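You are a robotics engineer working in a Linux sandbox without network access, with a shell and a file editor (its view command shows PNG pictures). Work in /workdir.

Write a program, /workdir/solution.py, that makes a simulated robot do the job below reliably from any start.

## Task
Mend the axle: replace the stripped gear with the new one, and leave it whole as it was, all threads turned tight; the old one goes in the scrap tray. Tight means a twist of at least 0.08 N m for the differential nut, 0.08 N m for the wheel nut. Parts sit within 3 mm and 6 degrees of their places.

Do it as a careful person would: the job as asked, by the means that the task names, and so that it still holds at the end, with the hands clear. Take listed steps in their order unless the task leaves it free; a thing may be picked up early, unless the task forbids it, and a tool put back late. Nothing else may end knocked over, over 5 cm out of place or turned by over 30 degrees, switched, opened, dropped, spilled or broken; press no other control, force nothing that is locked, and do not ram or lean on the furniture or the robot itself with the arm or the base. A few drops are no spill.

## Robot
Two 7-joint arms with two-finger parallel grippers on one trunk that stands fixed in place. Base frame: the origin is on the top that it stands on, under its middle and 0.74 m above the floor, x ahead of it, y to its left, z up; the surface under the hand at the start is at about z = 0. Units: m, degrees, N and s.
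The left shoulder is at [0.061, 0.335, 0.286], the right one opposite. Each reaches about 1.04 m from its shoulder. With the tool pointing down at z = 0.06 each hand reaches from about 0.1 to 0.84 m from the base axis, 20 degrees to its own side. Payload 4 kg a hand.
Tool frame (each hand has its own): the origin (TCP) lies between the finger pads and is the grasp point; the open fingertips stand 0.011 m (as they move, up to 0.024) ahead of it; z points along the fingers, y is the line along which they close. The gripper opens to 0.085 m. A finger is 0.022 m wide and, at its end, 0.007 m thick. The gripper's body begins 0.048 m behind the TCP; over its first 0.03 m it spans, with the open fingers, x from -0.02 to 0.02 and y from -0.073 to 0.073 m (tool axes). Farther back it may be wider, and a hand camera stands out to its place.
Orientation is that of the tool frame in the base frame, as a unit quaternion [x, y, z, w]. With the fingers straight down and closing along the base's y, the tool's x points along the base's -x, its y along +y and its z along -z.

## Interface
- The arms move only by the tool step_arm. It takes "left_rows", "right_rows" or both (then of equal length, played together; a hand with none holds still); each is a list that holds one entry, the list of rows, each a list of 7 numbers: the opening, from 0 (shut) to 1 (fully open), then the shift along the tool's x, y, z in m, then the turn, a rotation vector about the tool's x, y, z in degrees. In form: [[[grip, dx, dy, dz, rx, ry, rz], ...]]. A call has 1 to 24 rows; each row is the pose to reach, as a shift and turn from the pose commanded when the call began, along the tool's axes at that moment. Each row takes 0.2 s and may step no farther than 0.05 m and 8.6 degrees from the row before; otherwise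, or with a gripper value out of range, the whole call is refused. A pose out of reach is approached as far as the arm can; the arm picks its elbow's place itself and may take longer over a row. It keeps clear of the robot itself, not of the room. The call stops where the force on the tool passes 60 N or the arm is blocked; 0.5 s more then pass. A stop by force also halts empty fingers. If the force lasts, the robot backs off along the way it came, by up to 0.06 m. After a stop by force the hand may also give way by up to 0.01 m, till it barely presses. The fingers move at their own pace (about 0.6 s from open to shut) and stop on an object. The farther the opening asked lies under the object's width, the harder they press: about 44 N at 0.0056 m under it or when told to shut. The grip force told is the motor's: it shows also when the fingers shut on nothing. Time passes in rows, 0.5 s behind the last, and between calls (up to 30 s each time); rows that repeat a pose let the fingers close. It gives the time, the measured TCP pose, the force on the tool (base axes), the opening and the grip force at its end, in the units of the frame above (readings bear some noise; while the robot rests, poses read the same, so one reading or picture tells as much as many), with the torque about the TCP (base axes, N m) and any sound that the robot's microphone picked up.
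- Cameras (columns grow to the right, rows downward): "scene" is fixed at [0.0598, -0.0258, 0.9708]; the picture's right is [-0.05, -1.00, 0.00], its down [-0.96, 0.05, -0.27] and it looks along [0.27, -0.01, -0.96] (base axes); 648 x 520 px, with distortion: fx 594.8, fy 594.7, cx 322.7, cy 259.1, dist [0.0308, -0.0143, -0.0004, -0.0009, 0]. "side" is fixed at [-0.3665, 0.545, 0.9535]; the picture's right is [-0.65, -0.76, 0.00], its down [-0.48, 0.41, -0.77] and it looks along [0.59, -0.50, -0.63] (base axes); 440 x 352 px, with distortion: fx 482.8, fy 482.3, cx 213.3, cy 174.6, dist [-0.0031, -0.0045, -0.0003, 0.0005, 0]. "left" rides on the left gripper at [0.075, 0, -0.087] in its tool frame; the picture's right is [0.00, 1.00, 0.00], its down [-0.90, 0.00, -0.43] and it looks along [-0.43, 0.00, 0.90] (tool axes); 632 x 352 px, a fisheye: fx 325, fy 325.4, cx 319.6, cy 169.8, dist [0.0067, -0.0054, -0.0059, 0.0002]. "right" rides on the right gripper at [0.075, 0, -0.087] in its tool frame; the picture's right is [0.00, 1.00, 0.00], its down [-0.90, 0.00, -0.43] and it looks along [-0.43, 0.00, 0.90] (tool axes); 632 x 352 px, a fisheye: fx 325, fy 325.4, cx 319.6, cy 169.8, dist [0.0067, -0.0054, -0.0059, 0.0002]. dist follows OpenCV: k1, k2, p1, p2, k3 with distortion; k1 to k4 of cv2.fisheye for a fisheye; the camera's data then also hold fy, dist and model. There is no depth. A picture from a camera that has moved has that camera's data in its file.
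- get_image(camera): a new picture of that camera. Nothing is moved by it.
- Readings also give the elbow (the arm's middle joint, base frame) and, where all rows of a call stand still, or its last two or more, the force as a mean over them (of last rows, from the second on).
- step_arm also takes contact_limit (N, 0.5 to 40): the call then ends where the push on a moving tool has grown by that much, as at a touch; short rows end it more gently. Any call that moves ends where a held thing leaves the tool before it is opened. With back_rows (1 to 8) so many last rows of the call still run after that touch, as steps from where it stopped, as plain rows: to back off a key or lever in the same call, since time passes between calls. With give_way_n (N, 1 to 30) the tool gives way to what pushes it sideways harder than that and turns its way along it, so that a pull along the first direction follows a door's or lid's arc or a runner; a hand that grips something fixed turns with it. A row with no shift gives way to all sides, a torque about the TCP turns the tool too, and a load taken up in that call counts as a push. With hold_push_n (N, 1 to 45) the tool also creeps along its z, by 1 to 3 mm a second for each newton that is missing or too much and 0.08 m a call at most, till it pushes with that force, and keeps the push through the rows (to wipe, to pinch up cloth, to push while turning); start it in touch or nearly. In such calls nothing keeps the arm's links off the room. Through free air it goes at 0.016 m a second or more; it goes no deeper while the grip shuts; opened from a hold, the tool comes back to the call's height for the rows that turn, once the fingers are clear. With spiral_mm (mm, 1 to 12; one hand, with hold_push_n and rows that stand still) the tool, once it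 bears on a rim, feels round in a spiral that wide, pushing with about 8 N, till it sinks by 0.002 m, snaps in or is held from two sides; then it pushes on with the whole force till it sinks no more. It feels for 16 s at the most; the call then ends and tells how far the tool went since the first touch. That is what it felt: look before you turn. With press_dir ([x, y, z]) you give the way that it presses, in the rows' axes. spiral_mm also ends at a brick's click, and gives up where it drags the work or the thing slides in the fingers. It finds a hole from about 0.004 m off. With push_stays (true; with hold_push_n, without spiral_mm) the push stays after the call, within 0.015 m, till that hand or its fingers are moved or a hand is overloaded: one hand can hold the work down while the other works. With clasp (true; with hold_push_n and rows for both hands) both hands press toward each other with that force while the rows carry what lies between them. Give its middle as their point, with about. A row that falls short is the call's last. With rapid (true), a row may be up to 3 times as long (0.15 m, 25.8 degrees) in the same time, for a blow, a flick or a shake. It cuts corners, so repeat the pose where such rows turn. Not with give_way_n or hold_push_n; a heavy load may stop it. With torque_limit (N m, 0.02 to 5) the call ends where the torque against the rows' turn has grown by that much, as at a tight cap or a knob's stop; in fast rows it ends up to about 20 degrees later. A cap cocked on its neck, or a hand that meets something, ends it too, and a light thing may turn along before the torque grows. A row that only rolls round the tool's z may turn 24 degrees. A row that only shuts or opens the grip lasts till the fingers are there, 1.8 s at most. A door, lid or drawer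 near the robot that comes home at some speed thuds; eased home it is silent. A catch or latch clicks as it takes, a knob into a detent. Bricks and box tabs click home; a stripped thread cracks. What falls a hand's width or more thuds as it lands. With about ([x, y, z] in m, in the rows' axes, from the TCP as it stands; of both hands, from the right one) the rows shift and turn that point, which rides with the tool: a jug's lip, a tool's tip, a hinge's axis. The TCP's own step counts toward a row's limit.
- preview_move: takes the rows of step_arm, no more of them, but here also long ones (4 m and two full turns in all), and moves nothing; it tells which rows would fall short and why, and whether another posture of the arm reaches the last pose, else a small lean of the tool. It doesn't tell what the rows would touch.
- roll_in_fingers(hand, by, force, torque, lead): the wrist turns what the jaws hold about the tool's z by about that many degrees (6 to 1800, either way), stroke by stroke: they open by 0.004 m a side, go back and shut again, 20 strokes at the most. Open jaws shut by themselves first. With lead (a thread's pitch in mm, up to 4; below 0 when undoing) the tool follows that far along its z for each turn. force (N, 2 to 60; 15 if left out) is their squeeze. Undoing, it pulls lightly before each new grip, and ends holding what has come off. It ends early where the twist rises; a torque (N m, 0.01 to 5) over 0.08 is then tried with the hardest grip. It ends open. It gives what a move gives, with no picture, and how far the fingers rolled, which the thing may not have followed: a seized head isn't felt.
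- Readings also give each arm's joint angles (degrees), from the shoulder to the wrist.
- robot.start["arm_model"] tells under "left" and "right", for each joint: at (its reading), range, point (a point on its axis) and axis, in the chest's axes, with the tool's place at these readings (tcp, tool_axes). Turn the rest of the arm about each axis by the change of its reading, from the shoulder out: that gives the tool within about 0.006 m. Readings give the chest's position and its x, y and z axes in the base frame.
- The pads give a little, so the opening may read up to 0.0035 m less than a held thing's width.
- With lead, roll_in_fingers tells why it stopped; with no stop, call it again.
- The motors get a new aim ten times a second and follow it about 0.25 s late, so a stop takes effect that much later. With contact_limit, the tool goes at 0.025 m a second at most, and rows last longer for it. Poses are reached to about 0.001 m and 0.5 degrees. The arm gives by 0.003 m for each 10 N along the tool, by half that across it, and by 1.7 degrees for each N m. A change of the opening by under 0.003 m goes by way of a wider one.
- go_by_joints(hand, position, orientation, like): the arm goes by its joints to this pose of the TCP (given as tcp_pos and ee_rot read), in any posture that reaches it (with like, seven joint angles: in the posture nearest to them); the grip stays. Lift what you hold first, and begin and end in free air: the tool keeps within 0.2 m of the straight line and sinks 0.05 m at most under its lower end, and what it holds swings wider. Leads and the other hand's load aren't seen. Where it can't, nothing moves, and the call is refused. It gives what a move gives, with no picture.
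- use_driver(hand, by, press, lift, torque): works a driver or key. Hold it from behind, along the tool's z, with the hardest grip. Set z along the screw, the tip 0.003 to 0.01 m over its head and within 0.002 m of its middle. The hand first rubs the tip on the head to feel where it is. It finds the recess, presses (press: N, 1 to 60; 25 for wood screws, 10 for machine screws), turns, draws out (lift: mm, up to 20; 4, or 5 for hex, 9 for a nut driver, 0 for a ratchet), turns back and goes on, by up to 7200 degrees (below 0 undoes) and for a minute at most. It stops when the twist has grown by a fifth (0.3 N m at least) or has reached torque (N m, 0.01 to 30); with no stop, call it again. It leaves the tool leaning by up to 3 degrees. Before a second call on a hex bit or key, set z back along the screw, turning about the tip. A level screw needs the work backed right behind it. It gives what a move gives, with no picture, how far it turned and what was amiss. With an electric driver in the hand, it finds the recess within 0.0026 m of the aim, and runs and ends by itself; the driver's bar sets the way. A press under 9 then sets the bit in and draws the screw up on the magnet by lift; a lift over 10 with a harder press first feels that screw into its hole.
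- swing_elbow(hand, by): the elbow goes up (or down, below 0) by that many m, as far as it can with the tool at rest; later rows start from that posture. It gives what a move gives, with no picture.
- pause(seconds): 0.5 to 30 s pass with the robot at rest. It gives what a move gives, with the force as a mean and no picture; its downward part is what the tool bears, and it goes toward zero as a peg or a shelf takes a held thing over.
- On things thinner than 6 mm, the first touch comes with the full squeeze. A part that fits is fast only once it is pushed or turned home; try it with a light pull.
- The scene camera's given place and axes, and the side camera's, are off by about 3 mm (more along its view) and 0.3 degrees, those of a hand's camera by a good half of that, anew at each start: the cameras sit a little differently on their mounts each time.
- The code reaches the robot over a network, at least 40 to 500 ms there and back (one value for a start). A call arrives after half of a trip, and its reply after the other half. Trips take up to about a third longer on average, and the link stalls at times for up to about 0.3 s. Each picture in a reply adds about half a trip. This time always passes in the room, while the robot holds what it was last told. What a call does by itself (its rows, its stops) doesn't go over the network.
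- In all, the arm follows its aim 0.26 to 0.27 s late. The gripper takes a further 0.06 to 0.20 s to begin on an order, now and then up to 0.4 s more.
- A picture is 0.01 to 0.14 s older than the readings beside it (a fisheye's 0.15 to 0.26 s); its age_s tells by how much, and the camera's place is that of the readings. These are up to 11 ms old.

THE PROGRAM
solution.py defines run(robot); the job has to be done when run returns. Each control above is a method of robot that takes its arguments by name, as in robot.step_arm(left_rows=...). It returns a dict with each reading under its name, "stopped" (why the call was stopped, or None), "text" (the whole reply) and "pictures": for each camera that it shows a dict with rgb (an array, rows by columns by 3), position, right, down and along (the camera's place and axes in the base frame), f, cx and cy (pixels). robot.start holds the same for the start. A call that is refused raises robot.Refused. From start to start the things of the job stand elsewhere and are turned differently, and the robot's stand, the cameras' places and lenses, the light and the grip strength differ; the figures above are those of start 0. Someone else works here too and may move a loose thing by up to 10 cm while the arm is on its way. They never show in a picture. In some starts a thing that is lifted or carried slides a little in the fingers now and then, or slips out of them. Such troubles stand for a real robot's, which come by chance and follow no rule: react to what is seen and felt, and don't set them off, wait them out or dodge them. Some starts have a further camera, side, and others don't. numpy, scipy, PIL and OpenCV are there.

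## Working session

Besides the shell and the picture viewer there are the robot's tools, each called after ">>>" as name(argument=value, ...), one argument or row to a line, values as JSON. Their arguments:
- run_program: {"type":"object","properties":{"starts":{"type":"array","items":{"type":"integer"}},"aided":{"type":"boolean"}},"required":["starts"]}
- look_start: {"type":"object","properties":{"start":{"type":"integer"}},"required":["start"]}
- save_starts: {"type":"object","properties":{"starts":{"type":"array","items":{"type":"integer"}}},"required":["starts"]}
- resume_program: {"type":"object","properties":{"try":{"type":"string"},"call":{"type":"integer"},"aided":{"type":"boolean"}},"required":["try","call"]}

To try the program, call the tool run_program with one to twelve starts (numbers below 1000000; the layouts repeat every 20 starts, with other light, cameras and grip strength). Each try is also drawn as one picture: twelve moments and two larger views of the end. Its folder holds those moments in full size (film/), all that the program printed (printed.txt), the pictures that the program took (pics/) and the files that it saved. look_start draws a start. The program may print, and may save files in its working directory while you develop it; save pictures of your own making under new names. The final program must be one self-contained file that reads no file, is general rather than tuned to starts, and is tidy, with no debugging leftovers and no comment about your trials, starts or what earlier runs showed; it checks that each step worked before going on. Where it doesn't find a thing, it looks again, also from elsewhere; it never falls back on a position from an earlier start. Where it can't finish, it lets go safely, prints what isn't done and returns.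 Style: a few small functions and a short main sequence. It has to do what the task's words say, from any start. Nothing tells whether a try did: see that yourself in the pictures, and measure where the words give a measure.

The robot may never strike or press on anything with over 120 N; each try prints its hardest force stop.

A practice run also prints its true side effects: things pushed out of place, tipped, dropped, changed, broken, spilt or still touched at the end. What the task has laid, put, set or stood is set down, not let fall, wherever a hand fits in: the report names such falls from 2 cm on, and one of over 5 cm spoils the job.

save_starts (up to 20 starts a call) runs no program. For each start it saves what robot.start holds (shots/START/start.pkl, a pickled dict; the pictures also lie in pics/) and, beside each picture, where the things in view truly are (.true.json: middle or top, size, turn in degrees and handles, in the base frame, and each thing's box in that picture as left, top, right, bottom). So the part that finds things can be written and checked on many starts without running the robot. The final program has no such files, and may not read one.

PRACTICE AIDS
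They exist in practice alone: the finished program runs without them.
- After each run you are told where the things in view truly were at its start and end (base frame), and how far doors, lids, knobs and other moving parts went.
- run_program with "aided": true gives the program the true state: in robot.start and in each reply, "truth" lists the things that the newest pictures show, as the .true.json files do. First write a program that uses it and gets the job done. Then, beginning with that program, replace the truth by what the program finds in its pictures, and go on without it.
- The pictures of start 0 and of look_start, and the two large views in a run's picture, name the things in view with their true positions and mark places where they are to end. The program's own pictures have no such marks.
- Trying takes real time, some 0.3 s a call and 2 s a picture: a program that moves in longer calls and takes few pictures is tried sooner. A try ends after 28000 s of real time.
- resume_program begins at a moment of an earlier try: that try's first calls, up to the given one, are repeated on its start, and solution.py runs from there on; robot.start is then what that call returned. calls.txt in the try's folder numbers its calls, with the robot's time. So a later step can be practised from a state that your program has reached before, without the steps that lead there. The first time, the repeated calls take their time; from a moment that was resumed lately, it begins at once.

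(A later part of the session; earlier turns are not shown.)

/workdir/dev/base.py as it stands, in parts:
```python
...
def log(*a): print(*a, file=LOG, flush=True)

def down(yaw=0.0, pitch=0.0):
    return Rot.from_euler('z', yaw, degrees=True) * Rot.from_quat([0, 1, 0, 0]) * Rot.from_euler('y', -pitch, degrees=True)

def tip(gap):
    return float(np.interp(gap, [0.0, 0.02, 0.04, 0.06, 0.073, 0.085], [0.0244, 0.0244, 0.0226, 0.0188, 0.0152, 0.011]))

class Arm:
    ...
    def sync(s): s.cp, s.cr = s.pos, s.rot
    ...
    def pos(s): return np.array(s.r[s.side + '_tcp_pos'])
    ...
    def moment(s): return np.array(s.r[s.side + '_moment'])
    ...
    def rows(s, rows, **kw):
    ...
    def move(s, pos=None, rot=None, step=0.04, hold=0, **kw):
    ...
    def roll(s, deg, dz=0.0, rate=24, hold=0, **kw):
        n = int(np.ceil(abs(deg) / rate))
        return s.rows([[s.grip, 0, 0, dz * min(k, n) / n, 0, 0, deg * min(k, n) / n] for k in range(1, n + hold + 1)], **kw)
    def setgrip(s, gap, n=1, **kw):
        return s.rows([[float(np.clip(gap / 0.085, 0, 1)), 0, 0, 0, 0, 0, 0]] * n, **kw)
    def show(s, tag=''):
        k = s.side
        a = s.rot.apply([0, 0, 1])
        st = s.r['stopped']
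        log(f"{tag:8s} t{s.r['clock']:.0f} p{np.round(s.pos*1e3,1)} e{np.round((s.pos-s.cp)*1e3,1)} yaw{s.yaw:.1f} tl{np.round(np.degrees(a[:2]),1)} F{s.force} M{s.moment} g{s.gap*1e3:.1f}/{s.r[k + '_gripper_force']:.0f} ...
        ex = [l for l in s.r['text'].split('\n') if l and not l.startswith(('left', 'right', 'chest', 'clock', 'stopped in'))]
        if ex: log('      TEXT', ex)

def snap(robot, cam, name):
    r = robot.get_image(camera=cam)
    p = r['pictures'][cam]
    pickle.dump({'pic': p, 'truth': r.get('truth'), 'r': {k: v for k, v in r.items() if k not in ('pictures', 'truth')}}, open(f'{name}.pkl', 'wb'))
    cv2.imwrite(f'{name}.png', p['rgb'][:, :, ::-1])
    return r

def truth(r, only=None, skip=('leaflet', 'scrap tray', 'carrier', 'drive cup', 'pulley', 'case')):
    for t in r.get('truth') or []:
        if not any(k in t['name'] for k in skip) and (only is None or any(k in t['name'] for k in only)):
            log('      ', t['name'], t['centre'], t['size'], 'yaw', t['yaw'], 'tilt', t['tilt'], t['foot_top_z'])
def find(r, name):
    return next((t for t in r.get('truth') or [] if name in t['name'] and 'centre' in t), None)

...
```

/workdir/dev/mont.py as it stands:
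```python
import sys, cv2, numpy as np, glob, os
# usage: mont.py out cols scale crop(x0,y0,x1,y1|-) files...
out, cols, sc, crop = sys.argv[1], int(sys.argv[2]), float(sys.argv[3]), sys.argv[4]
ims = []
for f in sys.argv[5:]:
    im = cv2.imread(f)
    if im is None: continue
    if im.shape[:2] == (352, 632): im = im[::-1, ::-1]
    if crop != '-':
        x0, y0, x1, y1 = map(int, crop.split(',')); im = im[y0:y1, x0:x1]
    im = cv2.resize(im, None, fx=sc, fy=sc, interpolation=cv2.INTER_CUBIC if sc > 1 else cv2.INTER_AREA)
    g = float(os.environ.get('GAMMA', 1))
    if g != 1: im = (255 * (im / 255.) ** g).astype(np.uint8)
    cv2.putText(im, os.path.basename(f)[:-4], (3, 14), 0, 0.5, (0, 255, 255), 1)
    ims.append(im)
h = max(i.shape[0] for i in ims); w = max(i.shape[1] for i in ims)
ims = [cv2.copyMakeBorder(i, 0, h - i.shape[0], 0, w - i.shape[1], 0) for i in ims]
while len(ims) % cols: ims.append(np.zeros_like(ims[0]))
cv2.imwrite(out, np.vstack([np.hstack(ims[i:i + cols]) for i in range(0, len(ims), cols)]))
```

```bash
cd /workdir; d=$(ls -d runs/* | tail -1); echo $d; cut -c1-170 $d/log.txt; tail -3 $d/calls.txt; GAMMA=0.8 python3 dev/mont.py /tmp/a.png 6 1.6 216,50,416,270 $d/a[0-4].png $d/c0.png $d/b*.png
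```

```text
runs/006_start0
         t145 p[284.1 -10.5 159. ] e[0. 0. 0.] yaw0.1 tl[-4.4  0.1] F[-0.8  0.2  0.5] M[ 0.03 -0.03  0.04] g33.8/0 J7:70 
         t147 p[282.4  -9.6 124.7] e[-0.4  0.3 -0.2] yaw-0.2 tl[37.2  0.2] F[-0.5  0.6 -0.6] M[-0.01  0.02 -0.03] g33.8/0 J7:23 
         t149 p[281.6  -9.7 161. ] e[-1.   0.2  0.7] yaw-0.2 tl[0.2 0.1] F[-0.1  0.3  0. ] M[-0.03  0.    0.01] g33.8/0 J7:68 
         t150 p[282.1  -9.7 140.2] e[-0.6  0.2  0.1] yaw-30.3 tl[-0.2 -0.2] F[-0.1  0.5  1.5] M[0.   0.02 0.  ] g33.8/0 J7:94 
         t151 p[282.7  -9.7 117.8] e[-0.2  0.2 -0.5] yaw-30.1 tl[-0.1 -0.1] F[ 0.2 -0.4 -0.2] M[-0.01  0.03 -0.02] g33.8/0 J7:92 
roll     t156 p[282.9  -9.4 118.8] e[ 0.1  0.4 -0.1] yaw-101.4 tl[ 0.3 -0. ] F[ 0.6  5.4 -1.4] M[ 0.05 -0.01  0.02] g19.9/32 J7:-81 
pull     t157 p[282.9  -9.4 118.8] e[ 0.1  0.4 -2.1] yaw-101.4 tl[ 0.3 -0. ] F[ 2.4  3.4 -7.1] M[ 0.07 -0.01  0.  ] g19.9/33 J7:-82 
       differential spring [0.283, -0.01, 0.088] [0.015, 0.015, 0.011] yaw -90.0 tilt 0 [0.082, 0.093]
       differential nut [0.283, -0.01, 0.099] [0.02, 0.02, 0.009] yaw -162.0 tilt 0 [0.095, 0.104]
roll     t171 p[283.  -10.4 119.6] e[-0.  -0.3  0.1] yaw-101.7 tl[ 0.2 -0. ] F[-1.8  4.1  0. ] M[ 0.01  0.06 -0.02] g19.6/37 J7:-82 
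pull     t172 p[283.1 -10.5 119.6] e[ 0.1 -0.4 -1.9] yaw-102.0 tl[-0.1  0.1] F[-0.9  0.9 -4.6] M[-0.03  0.05  0.02] g19.6/37 J7:-81 
       differential spring [0.283, -0.01, 0.088] [0.015, 0.015, 0.011] yaw -90.0 tilt 0 [0.082, 0.093]
       differential nut [0.283, -0.01, 0.1] [0.02, 0.02, 0.009] yaw 128.0 tilt 0 [0.096, 0.105]
roll     t185 p[282.9  -9.8 120.7] e[0.1 0.  0.4] yaw-101.8 tl[0.3 0.1] F[ 1.2  4.6 -1. ] M[ 0.09 -0.02  0.03] g19.6/33 J7:-78 
pull     t186 p[282.9  -9.8 120.7] e[ 0.1  0.  -1.6] yaw-101.7 tl[0.3 0.2] F[ 3.9  2.8 -6. ] M[0.07 0.11 0.  ] g19.6/33 J7:-78 
       differential spring [0.283, -0.01, 0.088] [0.015, 0.015, 0.011] yaw -90.0 tilt 0 [0.082, 0.093]
       differential nut [0.283, -0.01, 0.101] [0.02, 0.02, 0.009] yaw 56.0 tilt 0 [0.097, 0.106]
roll     t200 p[283.1 -10.2 121.2] e[-0.  -0.1  0.3] yaw-102.0 tl[ 0.1 -0.2] F[-0.8  1.8  0. ] M[-0.03 -0.04  0.01] g19.5/38 J7:-80 
pull     t201 p[283.  -10.2 121.2] e[-0.1 -0.1 -1.7] yaw-102.2 tl[ 0.3 -0. ] F[ 0.5  0.  -5.9] M[ 0.01 -0.13 -0.01] g19.5/37 J7:-80 
       differential spring [0.283, -0.01, 0.088] [0.015, 0.015, 0.011] yaw -90.0 tilt 0 [0.082, 0.093]
       differential nut [0.283, -0.01, 0.102] [0.02, 0.02, 0.009] yaw -17.0 tilt 0 [0.098, 0.107]
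roll     t213 p[282.7 -10.  121.5] e[-0.3  0.1  0.1] yaw-102.0 tl[ 0.1 -0.2] F[2.3 2.1 0.3] M[-0.01  0.05 -0.04] g19.6/35 J7:-79 
pull     t215 p[282.8 -10.1 121.5] e[-0.2 -0.  -1.9] yaw-102.2 tl[ 0.1 -0.2] F[ 1.  -0.6 -5.2] M[-0.02 -0.06  0.  ] g19.6/34 J7:-79 
       differential spring [0.283, -0.01, 0.088] [0.015, 0.015, 0.011] yaw -90.0 tilt 0 [0.082, 0.093]
       differential nut [0.283, -0.01, 0.103] [0.02, 0.02, 0.009] yaw -89.0 tilt 0 [0.099, 0.108]
roll     t227 p[282.9 -10.  122.2] e[-0.2 -0.   0.3] yaw-101.8 tl[0.2 0.1] F[ 1.4  2.2 -1.3] M[-0.04  0.02  0.02] g19.5/32 J7:-80 
pull     t228 p[282.9 -10.  122.2] e[-0.2 -0.  -1.7] yaw-101.9 tl[0.1 0.4] F[ 4.3 -0.1 -5.7] M[0.   0.12 0.  ] g19.5/33 J7:-80 
       differential spring [0.283, -0.01, 0.088] [0.015, 0.015, 0.011] yaw -90.0 tilt 0 [0.082, 0.093]
       differential nut [0.283, -0.01, 0.104] [0.02, 0.02, 0.009] yaw -161.0 tilt 0 [0.1, 0.109]
roll     t241 p[283.   -9.6 122.1] e[ 0.   0.2 -0.2] yaw-101.9 tl[ 0.1 -0.3] F[ 0.5  0.4 -0.4] M[-0.08 -0.01  0.02] g19.9/33 J7:-80 
pull     t242 p[283.   -9.6 122.1] e[ 0.   0.2 -2.2] yaw-102.0 tl[ 0.1 -0.1] F[-0.4 -0.1 -6.2] M[ 0.01 -0.01  0.  ] g19.9/33 J7:-80 
       differential spring [0.283, -0.01, 0.088] [0.015, 0.015, 0.011] yaw -90.0 tilt 0 [0.082, 0.093]
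       differential nut [0.283, -0.01, 0.105] [0.02, 0.02, 0.009] yaw 127.0 tilt 0 [0.101, 0.11]
roll     t254 p[283.1  -9.7 123.4] e[0.3 0.1 0.2] yaw-101.4 tl[-0.1  0.1] F[ 0.3  1.4 -0.3] M[ 0.01 -0.01 -0.02] g19.6/32 J7:-81 
pull     t256 p[282.9  -9.6 125.2] e[0.1 0.2 0. ] yaw-101.8 tl[-0.2  0. ] F[ 1.1  0.4 -0.9] M[ 0.02 -0.02  0.01] g19.6/33 J7:-81 
       differential spring [0.283, -0.01, 0.088] [0.015, 0.015, 0.011] yaw -90.0 tilt 0 [0.082, 0.093]
       differential nut [0.283, -0.01, 0.108] [0.02, 0.02, 0.009] yaw 55.0 tilt 0 [0.103, 0.112]
pull2    t257 p[282.9 -10.3 128. ] e[ 0.1 -0.3 -0.1] yaw-101.8 tl[-0.2  0. ] F[ 0.3 -0.2 -0.6] M[0.   0.02 0.01] g19.6/33 J7:-81 
off      t258 p[282.7 -10.9 155.7] e[-0.2 -0.6  0.5] yaw-101.8 tl[-0.2  0. ] F[0.3 0.  0.4] M[ 0.    0.01 -0.02] g19.6/32 J7:-84 
       new gear [0.298, 0.155, 0.019] [0.049, 0.049, 0.008] yaw -90.0 tilt 0 [0.015, 0.023]
       differential hub [0.283, -0.01, 0.068] [0.03, 0.03, 0.016] yaw -89.0 tilt 0 [0.06, 0.076]
       thrust bearing [0.283, -0.01, 0.079] [0.018, 0.018, 0.006] yaw -90.0 tilt 0 [0.076, 0.082]
       differential spring [0.283, -0.01, 0.088] [0.015, 0.015, 0.011] yaw -90.0 tilt 0 [0.082, 0.093]
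       foam wheel [0.399, 0.0, 0.024] [0.054, 0.054, 0.044] yaw -90.0 tilt 0 [0.002, 0.046]
       differential nut [0.284, -0.01, 0.137] [0.02, 0.02, 0.009] yaw 157.0 tilt 0 [0.133, 0.142]
       wheel nut [0.37, 0.09, 0.008] [0.02, 0.02, 0.012] yaw 152.0 tilt 0 [0.002, 0.014]
       stripped gear [0.283, -0.01, 0.056] [0.049, 0.049, 0.008] yaw -90.0 tilt 0 [0.052, 0.06]
set      t267 p[370.7 150.   26.3] e[ 0.6  0.1 -0. ] yaw-0.0 tl[0.2 0.2] F[0.4 0.9 0.2] M[-0.06  0.03 -0.02] g19.6/34 J7:74 stopped in row 6 (left hand): the force on the
       differential nut [0.372, 0.15, 0.007] [0.02, 0.02, 0.009] yaw 156.0 tilt 0 [0.002, 0.011]
       differential spring [0.283, -0.01, 0.088] [0.015, 0.015, 0.011] yaw -90.0 tilt 0 [0.082, 0.093]
spring   t274 p[282.8 -10.8 108.7] e[-0.1 -0.6  0.2] yaw0.0 tl[0.1 0. ] F[ 1.2 -0.3  0. ] M[-0.04  0.   -0.01] g31.3/0 J7:59 
grip     t275 p[283.  -10.6 108.7] e[ 0.  -0.3  0.1] yaw0.0 tl[ 0.1 -0.1] F[-0.1  0.3  0.2] M[ 0.04 -0.01 -0.01] g15.3/32 J7:59 
lift     t277 p[283.6 -10.5 118.8] e[ 0.4 -0.1  0.2] yaw0.0 tl[ 0.1 -0.1] F[-0.1  0.9  0.9] M[ 0.    0.   -0.01] g15.3/32 J7:60 
lift     t279 p[283.5  -9.5 160. ] e[ 0.4  0.3 -0. ] yaw0.0 tl[ 0.1 -0.1] F[-0.7 -0.1  0.2] M[ 0.    0.02 -0.01] g15.3/33 J7:62 
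       differential spring [0.284, -0.009, 0.139] [0.015, 0.015, 0.011] yaw -90.0 tilt 0 [0.133, 0.144]
set      t284 p[419.3 149.3  28.5] e[-0.5 -0.6 -0. ] yaw0.0 tl[-0.2  0.1] F[-0.7 -0.2 -0.8] M[-0.01  0.   -0.01] g15.3/32 J7:84 stopped in row 5 (left hand): the force on
       differential spring [0.419, 0.149, 0.008] [0.015, 0.015, 0.011] yaw -90.0 tilt 0 [0.002, 0.013]
       thrust bearing [0.283, -0.01, 0.079] [0.018, 0.018, 0.006] yaw -90.0 tilt 0 [0.076, 0.082]
bearing  t291 p[283.  -10.5 101. ] e[ 0.  -0.3 -0.4] yaw0.0 tl[-0.1  0. ] F[-0.3  0.6 -0.4] M[ 0.   -0.01 -0.01] g34.5/0 J7:59 
grip     t292 p[283.  -10.3 101.1] e[ 0.  -0.1 -0.2] yaw0.0 tl[-0.1  0. ] F[0.7 0.8 0.1] M[ 0.01 -0.02 -0.06] g17.8/29 J7:59 
lift     t294 p[283.1 -10.3 110.8] e[ 0.1 -0.1 -0.5] yaw0.0 tl[-0.1  0.2] F[-1.   2.4 -0.9] M[0.05 0.01 0.02] g17.8/28 J7:60 
lift     t296 p[283.5 -10.8 159.3] e[ 0.4 -0.6 -0.5] yaw0.0 tl[ 0.  -0.1] F[ 0.1  0.4 -0.3] M[-0.02 -0.04  0.02] g17.8/28 J7:62 
       thrust bearing [0.283, -0.011, 0.137] [0.018, 0.018, 0.006] yaw -90.0 tilt 0 [0.134, 0.14]
set      t300 p[420.2  89.4  27.5] e[ 0.2 -0.5 -0. ] yaw-0.0 tl[0.3 0.1] F[0.4 0.5 1.2] M[-0.04  0.04  0.  ] g17.8/28 J7:81 stopped in row 5 (left hand): the force on the
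       thrust bearing [0.421, 0.089, 0.005] [0.018, 0.018, 0.006] yaw -90.0 tilt 0 [0.002, 0.008]
       differential hub [0.283, -0.01, 0.068] [0.03, 0.03, 0.016] yaw -89.0 tilt 0 [0.06, 0.076]
hub      t307 p[282.6 -11.   89.7] e[-0.3 -0.7 -0.5] yaw0.1 tl[-0.2  0.1] F[0.2 0.3 0.5] M[0.   0.02 0.02] g35.9/0 J7:59 
grip     t308 p[282.7 -10.3  89.4] e[-0.2  0.  -0.8] yaw0.0 tl[-0.3  0.2] F[-2.8  1.3 -0.2] M[0.02 0.04 0.  ] g21.6/43 J7:59 
lift     t310 p[282.9  -9.9  99.3] e[ 0.   0.4 -0.9] yaw0.0 tl[-0.5  0.1] F[-2.8  0.8  0.1] M[0.03 0.06 0.02] g21.6/43 J7:59 
lift     t312 p[283.5  -9.9 158.9] e[ 0.4  0.1 -0.8] yaw0.0 tl[-0.2  0.1] F[-0.2  0.   0.1] M[ 0.   -0.02  0.  ] g21.6/42 J7:62 
       differential hub [0.284, -0.01, 0.138] [0.03, 0.03, 0.016] yaw -89.0 tilt 0 [0.13, 0.146]
set      t317 p[360.4 -70.5  31.6] e[ 0.4 -0.4 -0. ] yaw0.1 tl[ 0.3 -0.3] F[ 0.  -0.8 -0.4] M[ 0.02 -0.03  0.  ] g21.6/42 J7:72 stopped in row 6 (left hand): the force on
       differential hub [0.361, -0.07, 0.01] [0.03, 0.03, 0.016] yaw -89.0 tilt 0 [0.002, 0.018]
       stripped gear [0.283, -0.01, 0.056] [0.049, 0.049, 0.008] yaw -90.0 tilt 0 [0.052, 0.06]
stripped t324 p[281.2  -9.1  72.3] e[-1.3  0.6 -0.5] yaw0.0 tl[-0.1  0.2] F[-0.4 -0.2 -0.3] M[ 0.   -0.01 -0.03] g65.1/0 J7:58 
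grip     t325 p[281.5  -9.5  72.7] e[-1.   0.2 -0.1] yaw-0.0 tl[-0.1 -0.1] F[ 0.4 -2.5 -0.4] M[-0.02 -0.04  0.02] g49.3/43 J7:58 
lift     t327 p[281.7 -10.1  81.8] e[-0.5 -0.3 -0.7] yaw0.0 tl[0.  0.1] F[-0.2  1.6  0.1] M[ 0.01  0.01 -0.01] g49.3/42 J7:58 
lift     t330 p[284.4 -10.6 160. ] e[ 1.  -0.4  0. ] yaw0.1 tl[-0.1 -0. ] F[-0.2 -0.1  0.6] M[0.01 0.   0.03] g49.3/43 J7:63 
       stripped gear [0.286, -0.011, 0.143] [0.049, 0.049, 0.008] yaw -89.0 tilt 1 [0.139, 0.148]
set      t334 p[ 268.5 -173.    27.1] e[ 0.3  0.1 -0. ] yaw-0.0 tl[-0.1 -0.1] F[ 0.1 -0.1 -0.1] M[ 0.01 -0.03 -0.02] g49.3/43 J7:64 stopped in row 5 (left hand): the forc
       stripped gear [0.27, -0.173, 0.01] [0.049, 0.049, 0.008] yaw -89.0 tilt 0 [0.006, 0.014]
         t340 p[284.1 -10.2 146.3] e[ 0.8 -0.1  0.9] yaw0.0 tl[ 0.1 -0.2] F[ 0.3  0.3 -0.1] M[-0.01  0.01 -0.01] g69.8/0 J7:62 
       new gear [0.298, 0.155, 0.019] [0.049, 0.049, 0.008] yaw -90.0 tilt 0 [0.015, 0.023]
       differential hub [0.361, -0.07, 0.01] [0.03, 0.03, 0.016] yaw -89.0 tilt 0 [0.002, 0.018]
       differential spring [0.419, 0.149, 0.008] [0.015, 0.015, 0.011] yaw -90.0 tilt 0 [0.002, 0.013]
       foam wheel [0.399, 0.0, 0.024] [0.054, 0.054, 0.044] yaw -90.0 tilt 0 [0.002, 0.046]
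       differential nut [0.372, 0.15, 0.007] [0.02, 0.02, 0.009] yaw 156.0 tilt 0 [0.002, 0.011]
       wheel nut [0.37, 0.09, 0.008] [0.02, 0.02, 0.012] yaw 152.0 tilt 0 [0.002, 0.014]
       stripped gear [0.27, -0.173, 0.01] [0.049, 0.049, 0.008] yaw -89.0 tilt 0 [0.006, 0.014]
         t341 p[283.3 -11.4 105.3] e[ 0.2 -1.   0.2] yaw0.0 tl[36.7  0. ] F[-0.6 -0.6  0.1] M[ 0.04 -0.03  0.01] g69.8/0 J7:20 
         t343 p[282.3 -10.8 159.5] e[-0.5 -0.6 -0.3] yaw-0.2 tl[-0.1  0. ] F[ 0.6 -0.1 -0.3] M[-0.02  0.    0.  ] g69.8/0 J7:64 
237 341.4 s step_arm
238 341.4 s get_image
239 343.1 s step_arm
```

View /tmp/a.png

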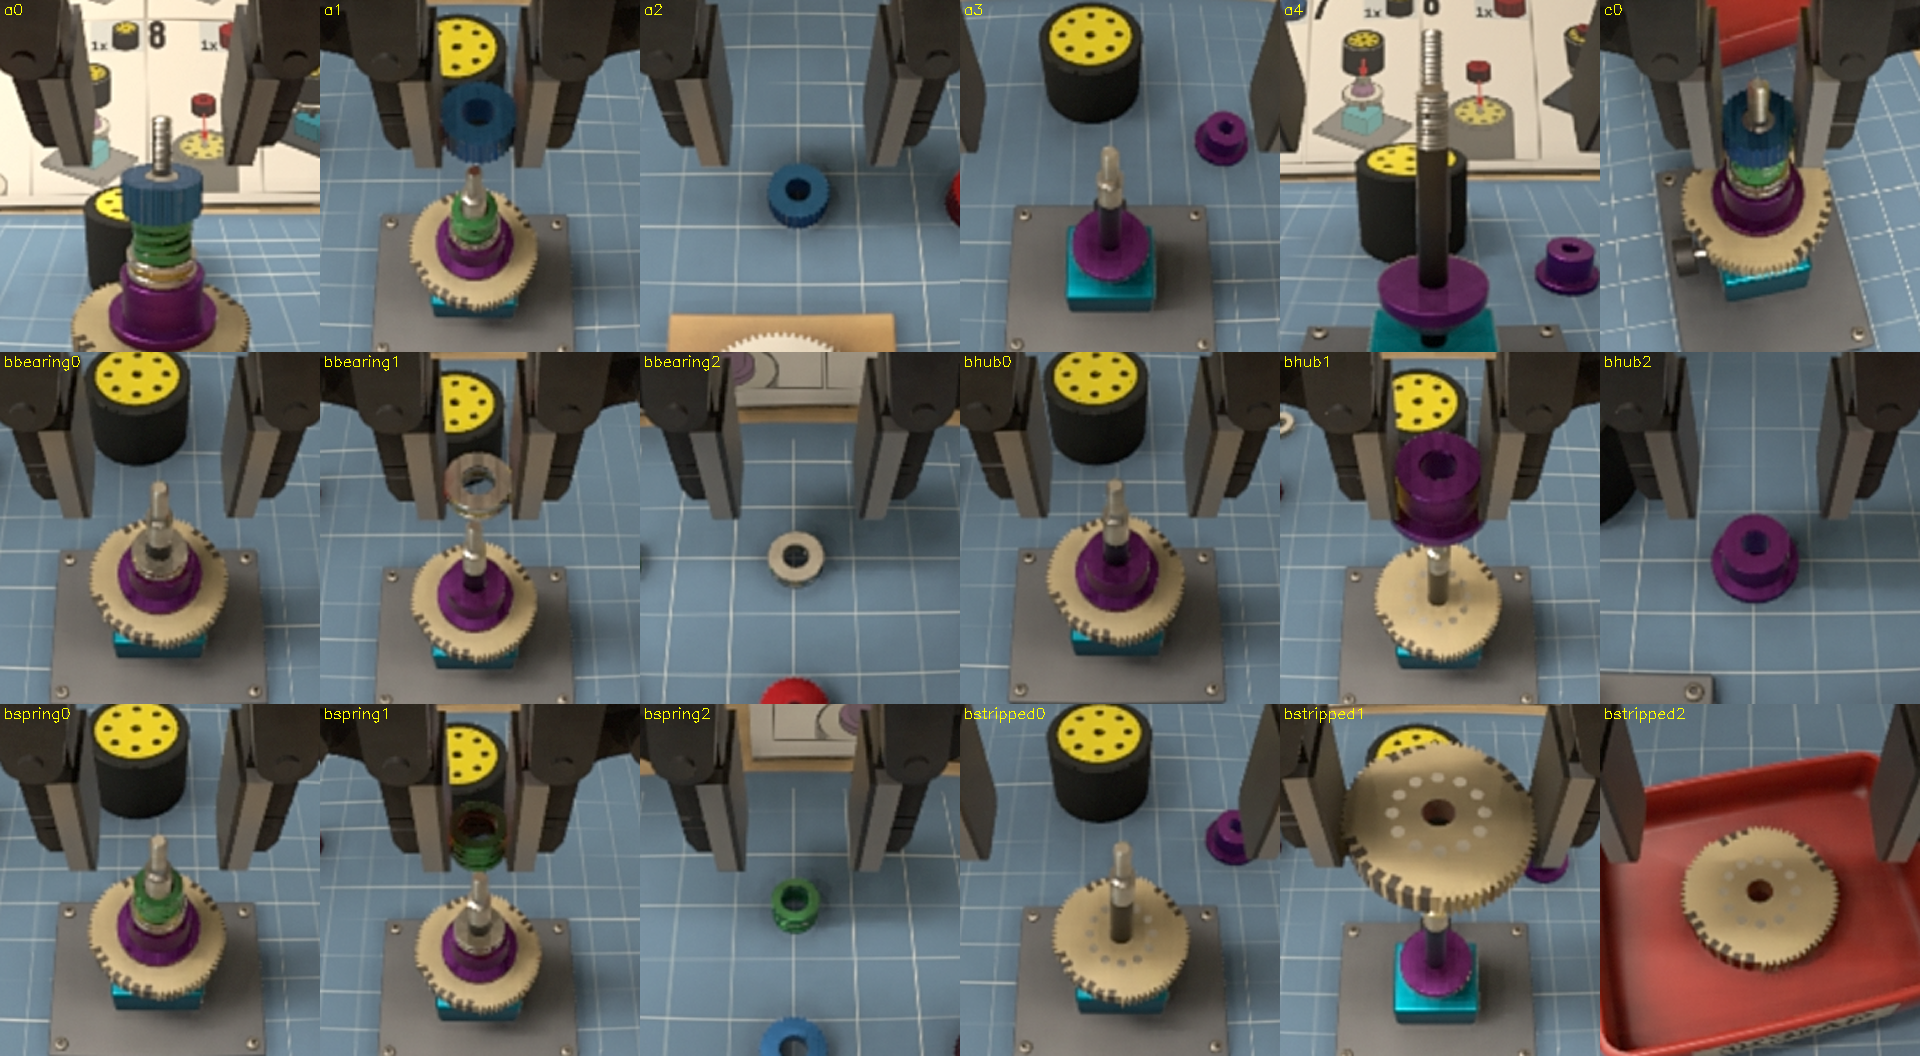

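```bash
cd /workdir; cat dev/base.py > solution.py; cat >> solution.py <<'EOF'

def run(robot):
    L, R = Arm(robot, 'left'), Arm(robot, 'right')
    ax = np.array([0.283, -0.01, 0])
    def raw(d, n=1, hold=0, **kw):
        d = down(0).inv().apply(np.array(d) * 1e-3)
        L.r = robot.step_arm(left_rows=[[[L.grip, *(d * min(k, n) / n), 0, 0, 0] for k in range(1, n + hold + 1)]], **kw)
        return np.round((L.pos - ax) * 1e3, 1)
    log('updown', *[(raw([0, 0, 10]), raw([0, 0, -10]))[1] for k in range(4)])
    log('still', *[raw([0, 0, 0]) for k in range(2)])
    log('x+.3', *[raw([0.3, 0, 0]) for k in range(5)])
    log('x-.3', *[raw([-0.3, 0, 0]) for k in range(5)])
    log('y+.3', *[raw([0, 0.3, 0]) for k in range(5)])
    log('y-.3', *[raw([0, -0.3, 0]) for k in range(5)])
    log('z-1', *[raw([0, 0, -1]) for k in range(5)])
    log('z+5 slow', *[raw([0, 0, 5], 5) for k in range(3)])
    log('z-5 slow', *[raw([0, 0, -5], 5) for k in range(3)])
    log('z+5 hold', *[raw([0, 0, 5], 1, 4) for k in range(3)])
    log('z-5 hold', *[raw([0, 0, -5], 1, 4) for k in range(3)])
    log('z+5 cl', *[raw([0, 0, 5], 2, contact_limit=3) for k in range(3)])
    log('z-5 cl', *[raw([0, 0, -5], 2, contact_limit=3) for k in range(3)])
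    L.sync()
    for name, z0, zt, g, xy, zb in [('new gear', 0.052, 0.0, 0.049, [0.298, 0.155], 0.0152), ('hub', 0.060, 0.006, 0.022, [0.361, -0.07], 0.002), ('bearing', 0.076, 0.0012, 0.018, [0.421, 0.089], 0.002), ('spring', 0.082, 0.002, 0.015, [0.419, 0.149], 0.002)]:
        L.grip = (g + 0.016) / 0.085
        L.move(np.r_[xy, 0.16], down(0))
        L.move(np.r_[xy, 0.06], down(0))
        truth(snap(robot, 'left', f'b{name[-3:]}0'), [name])
        L.move(np.r_[xy, zb + zt + tip(g)], down(0)); L.show(name)
        L.setgrip(g - 0.007); L.show('grip')
        h = L.pos[2] - zb
        L.move(np.r_[xy, 0.16]); 
        L.move(ax + Z * (0.13 + h), down(0)); L.move(ax + Z * (0.122 + h), down(0)); L.show('over')
        truth(snap(robot, 'left', f'b{name[-3:]}1'), [name])
        for k in range(3):
            L.move(ax + Z * (z0 + h - 0.003), down(0), step=0.004, contact_limit=3); L.show('down')
            log('   bottom at', L.pos[2] - h)
            if L.pos[2] - h < z0 + 0.0015: break
            truth(snap(robot, 'left', f'b{name[-3:]}2'), [name])
            L.rows([[L.grip, 0, 0, 0, 0, 0, 0]] * 2, hold_push_n=8, spiral_mm=3); L.sync(); L.show('spiral')
            log('   bottom at', L.pos[2] - h)
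            if L.pos[2] - h < z0 + 0.0015: break
        L.setgrip(g + 0.014)
        L.move(np.r_[L.cp[:2], 0.16])
        truth(snap(robot, 'left', f'b{name[-3:]}3'), [name])
EOF
```

```text
(no output)
```

>>> resume_program(
  try="006_start0",
  call=239,
  aided=true,
)

```text
start 0: the program ran to its end; ended at 508 s after 113 calls; force stops 0; side effects: none; picture: runs/007_start0/film.png
truly, at the start (base frame, m): new gear middle [0.298, 0.155, 0.019], turned -90.0 degrees; foam wheel middle [0.283, -0.01, 0.086], turned -90.0 degrees; wheel nut middle [0.283, -0.01, 0.115], turned -90.0 degrees; stripped gear middle [0.283, -0.01, 0.056], turned -90.0 degrees; scrap tray top [0.268, -0.173, 0.006], turned 103.0 degrees; leaflet middle [0.588, -0.041, 0.133], turned -89.0 degrees; scrap tray middle [0.268, -0.173, 0.013], turned -77.0 degrees
truly, at the end (base frame, m): new gear middle [0.283, -0.01, 0.056], turned -89.0 degrees; differential hub middle [0.283, -0.01, 0.068], turned -89.0 degrees; thrust bearing middle [0.283, -0.01, 0.079], turned -74.0 degrees; differential spring middle [0.284, -0.01, 0.088], turned -91.0 degrees; foam wheel middle [0.399, 0.0, 0.024], turned -90.0 degrees; differential nut middle [0.372, 0.15, 0.007], turned 162.0 degrees; wheel nut middle [0.37, 0.09, 0.008], turned 152.0 degrees; stripped gear middle [0.269, -0.173, 0.01], turned -90.0 degrees; scrap tray top [0.268, -0.173, 0.006], turned 103.0 degrees; scrap tray middle [0.268, -0.173, 0.013], turned -77.0 degrees; leaflet middle [0.588, -0.041, 0.133], turned -89.0 degrees; small bearing carrier middle [0.31, 0.38, 0.008], turned -90.0 degrees
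```

```bash
cd /workdir; d=$(ls -d runs/* | tail -1); echo $d; cut -c1-230 $d/log.txt; tail -1 $d/calls.txt; GAMMA=0.8 python3 dev/mont.py /tmp/a.png 7 1.3 216,50,416,270 $d/b*.png
```

```text
runs/007_start0
updown [ -1.7   0.4 159.3] [ -1.4   0.5 159.9] [ -0.7   0.2 159.7] [ -1.6   0.1 159.1]
still [ -1.5   0.1 159.4] [ -1.5   0.1 159.4]
x+.3 [ -1.5   0.1 159.4] [ -0.5  -0.1 159.2] [ -0.6  -0.1 159.2] [  0.4  -0.1 159.5] [  0.5   0.1 159.2]
x-.3 [  0.6   0.1 159.3] [  0.6   0.1 159.3] [  0.6   0.1 159.3] [ -0.4  -1.  159.2] [ -0.5   0.  159.2]
y+.3 [ -0.5   0.  159.2] [ -0.5   0.  159.2] [ -0.5   0.9 159.2] [ -0.2   0.9 160.3] [ -1.3   2.  160.2]
y-.3 [ -1.2   0.9 159.3] [ -1.2   1.  159.3] [ -1.2   1.  159.4] [ -0.3   1.  159.4] [ -0.5  -0.1 159.3]
z-1 [ -0.5  -0.1 158.1] [ -0.8   0.1 157.1] [ -0.6   0.  155.8] [ -0.6   0.  155.9] [ -0.7   0.2 155. ]
z+5 slow [ -0.6   0.  159.4] [ -0.6   0.1 164.9] [ -0.8  -0.7 169.3]
z-5 slow [ -1.3  -0.3 164.6] [ -1.6   0.3 159.6] [ -0.4  -0.2 154.8]
z+5 hold [ -0.7   0.2 159.6] [ -0.7   0.4 164.3] [ -0.8   0.5 169.4]
z-5 hold [ -1.1  -0.1 165. ] [ -1.   -0.3 159.6] [ -0.6  -0.4 155.4]
z+5 cl [ -0.2  -0.9 159. ] [ -0.2  -0.4 164.6] [ -1.   -0.1 169.2]
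z-5 cl [ -0.5  -0.4 164.1] [ -1.   -1.2 159.4] [ -0.4  -0.5 154.7]
       new gear [0.298, 0.155, 0.019] [0.049, 0.049, 0.008] yaw -90.0 tilt 0 [0.015, 0.023]
new gear t406 p[296.8 155.1  35.5] e[-0.8  0.1 -0.4] yaw0.2 tl[ 0.1 -0.2] F[-0.1  1.2  0.5] M[-0.03 -0.07  0.01] g65.3/0 J7:59 
grip     t408 p[297.4 154.9  36.3] e[-0.2 -0.1  0.3] yaw0.2 tl[ 0.2 -0.3] F[0.1 0.2 0.9] M[ 0.03  0.   -0.01] g49.3/42 J7:59 
over     t413 p[282.4  -9.1 142. ] e[-0.4  0.6 -0.8] yaw-0.2 tl[ 0.1 -0. ] F[-0.3 -0.8  0.4] M[ 0.01 -0.01  0.03] g49.3/43 J7:62 
       new gear [0.282, -0.009, 0.125] [0.049, 0.049, 0.008] yaw -90.0 tilt 1 [0.121, 0.13]
down     t416 p[282.9  -9.7 107.6] e[-0.   0.2 -0. ] yaw-0.2 tl[ 0.1 -0. ] F[ 0.4 -0.3  0.4] M[-0.01  0.    0.01] g49.3/43 J7:61 stopped in row 11 (left hand): the force on the tool changed by as much as was asked; the commanded p
   bottom at 0.0865
       new gear [0.283, -0.01, 0.091] [0.049, 0.049, 0.008] yaw -90.0 tilt 1 [0.086, 0.095]
spiral   t436 p[283.7 -10.   72.7] e[0. 0. 0.] yaw1.1 tl[-0.1  0.9] F[-1.8  1.5 10. ] M[ 0.06 -0.04 -0.06] g49.3/43 J7:59 
      TEXT ['the left tool went since the first touch: [0.0005, -0.0005, -0.0003]']
   bottom at 0.0516
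       new gear [0.283, -0.01, 0.056] [0.049, 0.049, 0.008] yaw -89.0 tilt 0 [0.052, 0.06]
       differential hub [0.361, -0.07, 0.01] [0.03, 0.03, 0.016] yaw -90.0 tilt 0 [0.002, 0.018]
hub      t443 p[360.5 -70.3  33. ] e[-0.4 -0.2  0.5] yaw-0.2 tl[-0.1 -0.2] F[1.1 0.4 0.4] M[0.01 0.02 0.01] g37.8/0 J7:74 
grip     t445 p[360.5 -70.1  32.8] e[-0.2 -0.   0.2] yaw-0.2 tl[-0.2 -0.2] F[ 0.   0.3 -0.1] M[-0.03 -0.02 -0.02] g21.9/42 J7:74 
over     t449 p[283.  -10.2 152.3] e[ 0.  -0.1 -0.3] yaw0.1 tl[ 0.1 -0.1] F[ 0.5  1.3 -0.8] M[-0.06  0.04 -0.01] g21.9/43 J7:65 
       differential hub [0.283, -0.011, 0.13] [0.03, 0.03, 0.016] yaw -89.0 tilt 0 [0.122, 0.138]
down     t451 p[282.4  -9.7 131. ] e[-0.6  0.3  0. ] yaw0.0 tl[0.2 0. ] F[ 3.1 -1.4 -0.6] M[-0.03 -0.09  0.01] g21.9/43 J7:63 stopped in row 7 (left hand): the force on the tool changed by as much as was asked; the commanded pose 
   bottom at 0.10020000000000001
       differential hub [0.282, -0.01, 0.108] [0.03, 0.03, 0.016] yaw -89.0 tilt 0 [0.1, 0.116]
spiral   t463 p[282.4  -9.9  91.1] e[0. 0. 0.] yaw0.3 tl[0.1 0.2] F[ 2.1 -0.3  0.1] M[-0.03 -0.03 -0.03] g21.9/43 J7:62 stopped in row 2 (left hand): it sank and bears again, or is held from two sides; the commanded pose is now th
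      TEXT ['the left tool went since the first touch: [0.0, 0.0, 0.0]']
   bottom at 0.0603
       differential hub [0.283, -0.01, 0.068] [0.03, 0.03, 0.016] yaw -89.0 tilt 0 [0.06, 0.076]
       thrust bearing [0.421, 0.089, 0.005] [0.018, 0.018, 0.006] yaw -90.0 tilt 0 [0.002, 0.008]
bearing  t470 p[420.8  89.5  25.3] e[-0.1  0.4 -1.6] yaw-0.2 tl[0.3 0.1] F[0.3 0.1 0.1] M[-0.03 -0.01 -0.01] g33.9/0 J7:83 
grip     t472 p[420.8  89.4  26.3] e[-0.1  0.3 -0.6] yaw-0.2 tl[0.2 0.1] F[-0.5 -0.1  3.8] M[-0.01  0.05 -0.02] g18.2/44 J7:83 
over     t476 p[282.2  -9.5 145.6] e[-0.6  0.3 -0.5] yaw-0.1 tl[-0.2 -0.2] F[ 0.5 -0.3 -0.7] M[ 0.   -0.04 -0.01] g18.2/44 J7:66 
       thrust bearing [0.282, -0.01, 0.125] [0.018, 0.018, 0.006] yaw -73.0 tilt 1 [0.122, 0.128]
down     t478 p[281.4 -10.1 125.4] e[-1.5 -0.2 -0. ] yaw-0.1 tl[-0.1 -0.3] F[ 0.9 -0.8  0.9] M[ 0.   -0.03 -0.01] g18.2/44 J7:64 stopped in row 8 (left hand): the force on the tool changed by as much as was asked; the commanded po
   bottom at 0.10110000000000001
       thrust bearing [0.281, -0.01, 0.105] [0.018, 0.018, 0.006] yaw -73.0 tilt 1 [0.102, 0.108]
spiral   t487 p[283.3 -10.4 100.2] e[0. 0. 0.] yaw-0.3 tl[-0.5  0.6] F[-0.3  1.6  0.9] M[ 0.   -0.03 -0.03] g18.2/44 J7:64 stopped in row 2 (left hand): it sank and bears again, or is held from two sides; the commanded pose is now
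      TEXT ['the left tool went since the first touch: [0.0004, -0.0007, 0.0002]']
   bottom at 0.0759
       thrust bearing [0.283, -0.01, 0.079] [0.018, 0.018, 0.006] yaw -74.0 tilt 0 [0.076, 0.082]
       differential spring [0.419, 0.149, 0.008] [0.015, 0.015, 0.011] yaw -91.0 tilt 0 [0.002, 0.013]
spring   t494 p[418.2 148.5  27.1] e[-0.6 -0.3 -0.9] yaw-0.1 tl[-0.  -0.1] F[-0.8  0.4 -0.1] M[-0.04 -0.01 -0.01] g31.1/0 J7:86 
grip     t495 p[418.2 147.9  28.2] e[-0.4 -0.7  0.1] yaw0.0 tl[0.  0.1] F[-0.4 -0.2  0.9] M[-0.03  0.    0.  ] g15.7/44 J7:86 
over     t500 p[283.6 -10.  148.1] e[ 0.4  0.  -0.1] yaw0.0 tl[0.  0.1] F[-0.4  0.5  0.8] M[-0.01  0.01  0.01] g15.7/44 J7:67 
       differential spring [0.285, -0.01, 0.129] [0.015, 0.015, 0.011] yaw -91.0 tilt 2 [0.123, 0.135]
down     t502 p[283.6 -10.6 126.9] e[ 0.5 -0.6 -0. ] yaw0.0 tl[0.  0.1] F[-0.2  0.2  0. ] M[ 0.02 -0.03  0.03] g15.7/44 J7:66 stopped in row 7 (left hand): the force on the tool changed by as much as was asked; the commanded pose 
   bottom at 0.10070000000000001
       differential spring [0.285, -0.01, 0.108] [0.015, 0.015, 0.011] yaw -91.0 tilt 2 [0.102, 0.113]
spiral   t506 p[282.4  -9.9 106.5] e[0. 0. 0.] yaw-0.1 tl[ 0.3 -0. ] F[ 0.  -1.3 -0.1] M[0.   0.01 0.03] g15.1/43 J7:64 stopped in row 2 (left hand): it sank and bears again, or is held from two sides; the commanded pose is now th
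      TEXT ['the left tool went since the first touch: [-0.0004, 0.0005, -0.0193]']
   bottom at 0.0803
       differential spring [0.284, -0.01, 0.088] [0.015, 0.015, 0.011] yaw -91.0 tilt 0 [0.082, 0.093]
352 507.5 s get_image
```

View /tmp/a.png

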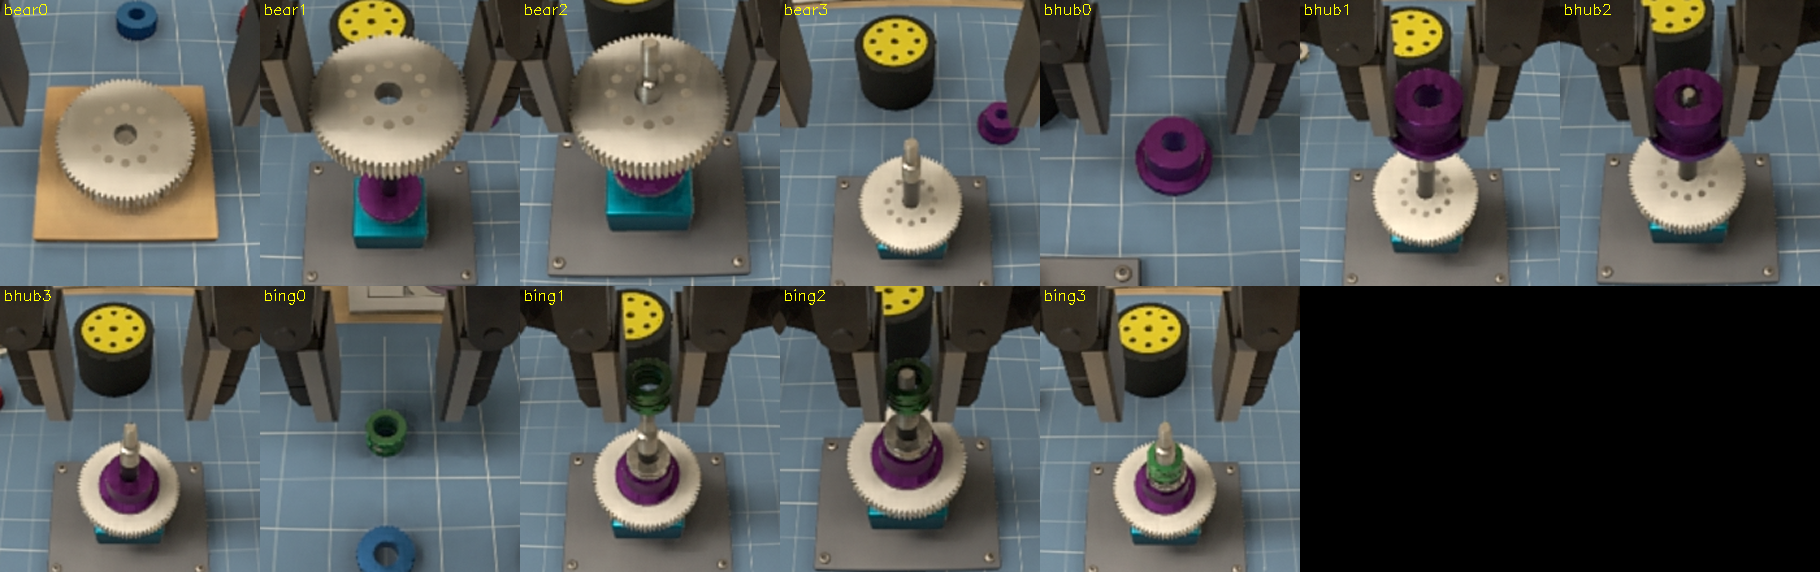

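```bash
cd /workdir; cat dev/base.py > solution.py; cat >> solution.py <<'EOF'

def screw(robot, L, name, xy, hgt, top, seat, pitch, zt=0.0015):
    ax = np.array([0.283, -0.01, 0])
    g = 0.02
    L.grip = (g + 0.016) / 0.085
    L.move(np.r_[xy, 0.16], down(0))
    L.move(np.r_[xy, 0.06], down(0))
    L.move(np.r_[xy, 0.002 + zt + tip(g)], down(0)); L.show(name)
    L.setgrip(g - 0.007); L.show('grip')
    h = L.pos[2] - 0.002
    L.move(np.r_[xy, 0.16])
    L.move(ax + Z * (0.13 + h), down(0))
    L.roll(-258)
    L.move(ax + Z * (0.122 + h), down(258)); L.show('over')
    L.move(ax + Z * (top + h - 0.004), step=0.004, contact_limit=3); L.show('down')
    log('   bottom at', L.pos[2] - h)
    truth(snap(robot, 'left', f'b{name[:3]}1'), [name])
    if L.pos[2] - h > top + 0.002:
        L.rows([[L.grip, 0, 0, 0, 0, 0, 0]] * 2, hold_push_n=8, spiral_mm=3); L.sync(); L.show('spiral')
        log('   bottom at', L.pos[2] - h)
    total = 0
    for k in range(12):
        z0 = L.pos[2]
        L.roll(288, hold_push_n=3, torque_limit=0.06); L.show('roll')
        t = find(snap(robot, 'left', f'c{name[:3]}{k}'), name); log('    ', t['foot_top_z'], t['yaw'], t['tilt'], 'dz', round((L.pos[2] - z0) * 1e3, 1))
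        if L.r['stopped']: break
        z = L.pos[2]
        L.setgrip(0.030)
        L.roll(-288)
        L.move(np.r_[ax[:2], z], down(258))
        L.setgrip(g - 0.007)
    for k in range(12):
        L.roll(4, hold=3); L.show('creep')
        if abs(L.moment[2]) > 0.16: break
    t = find(snap(robot, 'left', f'c{name[:3]}e'), name); log('    ', t['foot_top_z'], t['yaw'], t['tilt'])
    L.setgrip(0.034); L.show('open')
    t = find(snap(robot, 'left', f'c{name[:3]}f'), name); log('    ', t['foot_top_z'], t['yaw'], t['tilt'])
    L.move(ax + Z * 0.16)

def run(robot):
    L, R = Arm(robot, 'left'), Arm(robot, 'right')
    screw(robot, L, 'differential nut', [0.372, 0.15], 0.009, 0.1015, 0.094, 0.00125)
EOF
```

```text
(no output)
```

>>> resume_program(
  try="007_start0",
  call=352,
  aided=true,
)

```text
start 0: the program ran to its end; ended at 646 s after 62 calls; force stops 0; side effects: none; picture: runs/008_start0/film.png
truly, at the start (base frame, m): new gear middle [0.298, 0.155, 0.019], turned -90.0 degrees; foam wheel middle [0.283, -0.01, 0.086], turned -90.0 degrees; wheel nut middle [0.283, -0.01, 0.115], turned -90.0 degrees; stripped gear middle [0.283, -0.01, 0.056], turned -90.0 degrees; scrap tray top [0.268, -0.173, 0.006], turned 103.0 degrees; leaflet middle [0.588, -0.041, 0.133], turned -89.0 degrees; scrap tray middle [0.268, -0.173, 0.013], turned -77.0 degrees
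truly, at the end (base frame, m): new gear middle [0.283, -0.01, 0.056], turned -90.0 degrees; differential hub middle [0.283, -0.01, 0.068], turned -89.0 degrees; thrust bearing middle [0.283, -0.01, 0.079], turned -90.0 degrees; differential spring middle [0.283, -0.01, 0.088], turned -92.0 degrees; foam wheel middle [0.399, 0.0, 0.024], turned -90.0 degrees; differential nut middle [0.283, -0.01, 0.098], turned 60.0 degrees; wheel nut middle [0.37, 0.09, 0.008], turned 152.0 degrees; stripped gear middle [0.269, -0.173, 0.01], turned -90.0 degrees; scrap tray top [0.268, -0.173, 0.006], turned 103.0 degrees; scrap tray middle [0.268, -0.173, 0.013], turned -77.0 degrees; leaflet middle [0.588, -0.041, 0.133], turned -89.0 degrees; small bearing carrier middle [0.31, 0.38, 0.008], turned -90.0 degrees
```

```bash
cd /workdir; d=$(ls -d runs/* | tail -1); echo $d; cut -c1-230 $d/log.txt; tail -1 $d/calls.txt; cat $d/printed.txt
```

```text
runs/008_start0
differential nut t504 p[370.8 151.4  26.9] e[-0.8  1.  -0.7] yaw-0.0 tl[0.2 0.1] F[ 0.3 -0.4  0.7] M[-0.01 -0.02  0.03] g36.2/0 J7:77 
grip     t506 p[370.9 151.3  26.7] e[-0.5  0.6 -0.6] yaw-0.0 tl[0.2 0.2] F[-0.1  0.2  0.1] M[-0.01  0.    0.01] g20.1/44 J7:77 
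over     t515 p[283.2 -10.1 146.4] e[ 0.1 -0.1 -0.2] yaw-102.1 tl[-0.  -0.2] F[-0.3  0.8  0.1] M[ 0.   -0.01  0.03] g20.1/43 J7:-75 
down     t517 p[283.1  -9.8 124.1] e[0.1 0.2 0. ] yaw-102.1 tl[-0.  -0.2] F[-0.2  0.2  0.6] M[-0.01 -0.01  0.  ] g19.8/44 J7:-74 stopped in row 7 (left hand): the force on the tool changed by as much as was asked; the commanded po
   bottom at 0.0994
       differential nut [0.283, -0.01, 0.106] [0.02, 0.02, 0.009] yaw 61.0 tilt 0 [0.101, 0.11]
roll     t525 p[283.  -10.1 123.2] e[-0.  -0.1  0.8] yaw-30.1 tl[-0.2  0.3] F[-0.9  0.   2.8] M[ 0.05 -0.01  0.01] g19.8/44 J7:159 
     [0.1, 0.109] 133.0 0 dz -0.9
roll     t541 p[283.4 -10.2 122.7] e[0.3 0.  1. ] yaw-30.1 tl[0.1 0.1] F[-1.4  0.8  3.4] M[0.04 0.03 0.02] g19.1/44 J7:161 
     [0.099, 0.108] -154.0 0 dz -0.9
roll     t558 p[282.2  -9.8 122. ] e[-1.  -0.3  0.7] yaw-30.4 tl[-0.1  0.1] F[-2.5 -1.4  2.4] M[ 0.05 -0.04  0.01] g19.8/43 J7:162 
     [0.098, 0.107] -84.0 0 dz -1.0
roll     t574 p[283.1 -10.  121.1] e[ 0.2 -0.   0. ] yaw-30.2 tl[ 0.1 -0.3] F[ 0.3 -0.1  0.1] M[ 0.03  0.02 -0.01] g19.6/44 J7:158 
     [0.097, 0.106] -12.0 0 dz -1.1
roll     t591 p[283.1 -10.1 119.5] e[ 0.  -0.2  1. ] yaw-30.2 tl[-0.1  0. ] F[-0.3  1.2  3.4] M[0.05 0.02 0.01] g19.2/44 J7:155 
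     [0.096, 0.105] 60.0 0 dz -0.9
roll     t608 p[282.8  -9.9 118.7] e[-0.3 -0.1 -0.1] yaw-30.0 tl[ 0.2 -0.1] F[-0.3 -0.6 -0.3] M[ 0.03  0.   -0.02] g19.4/44 J7:167 
     [0.095, 0.104] 132.0 0 dz -1.2
roll     t624 p[283.6 -10.3 116.9] e[ 0.6 -0.2  0.4] yaw-30.1 tl[ 0.1 -0. ] F[-0.4  1.6  1.4] M[ 0.01  0.   -0.01] g19.4/44 J7:167 
     [0.094, 0.103] -154.0 0 dz -1.3
roll     t638 p[282.7  -9.4 116.6] e[0. 0. 0.] yaw128.3 tl[0.  0.1] F[0.4 0.6 0.5] M[ 0.05 -0.09 -0.03] g19.5/44 J7:43 stopped in row 6 (left hand): the torque grew by the amount asked; the commanded pose is now the measured one
     [0.094, 0.103] 75.0 0 dz -0.6
creep    t639 p[282.7  -9.3 116.6] e[0.  0.1 0. ] yaw124.5 tl[-0.1  0.1] F[-0.1  0.4 -0.5] M[-0.01  0.01  0.09] g19.5/44 J7:46 
creep    t641 p[282.8  -9.3 116.6] e[0.1 0.  0. ] yaw120.6 tl[-0.1  0.1] F[-0.3 -0.4  0.6] M[0.01 0.02 0.14] g19.5/44 J7:50 
creep    t642 p[282.8  -9.3 116.6] e[0. 0. 0.] yaw116.7 tl[-0.1  0.1] F[0.5 0.4 1.2] M[0.   0.02 0.1 ] g19.5/44 J7:53 
creep    t643 p[282.7  -9.3 116.6] e[-0.  0.  0.] yaw112.8 tl[0.1 0.2] F[-0.2 -0.2  0.4] M[ 0.04 -0.18  0.22] g19.5/43 J7:56 
     [0.094, 0.103] 60.0 0
open     t644 p[282.7  -9.3 116.6] e[-0.  0.  0.] yaw112.3 tl[0.1 0.2] F[ 0.  -0.2  0.1] M[-0.01 -0.02  0.  ] g34.3/0 J7:56 
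     [0.094, 0.103] 60.0 0
414 645.6 s step_arm
```

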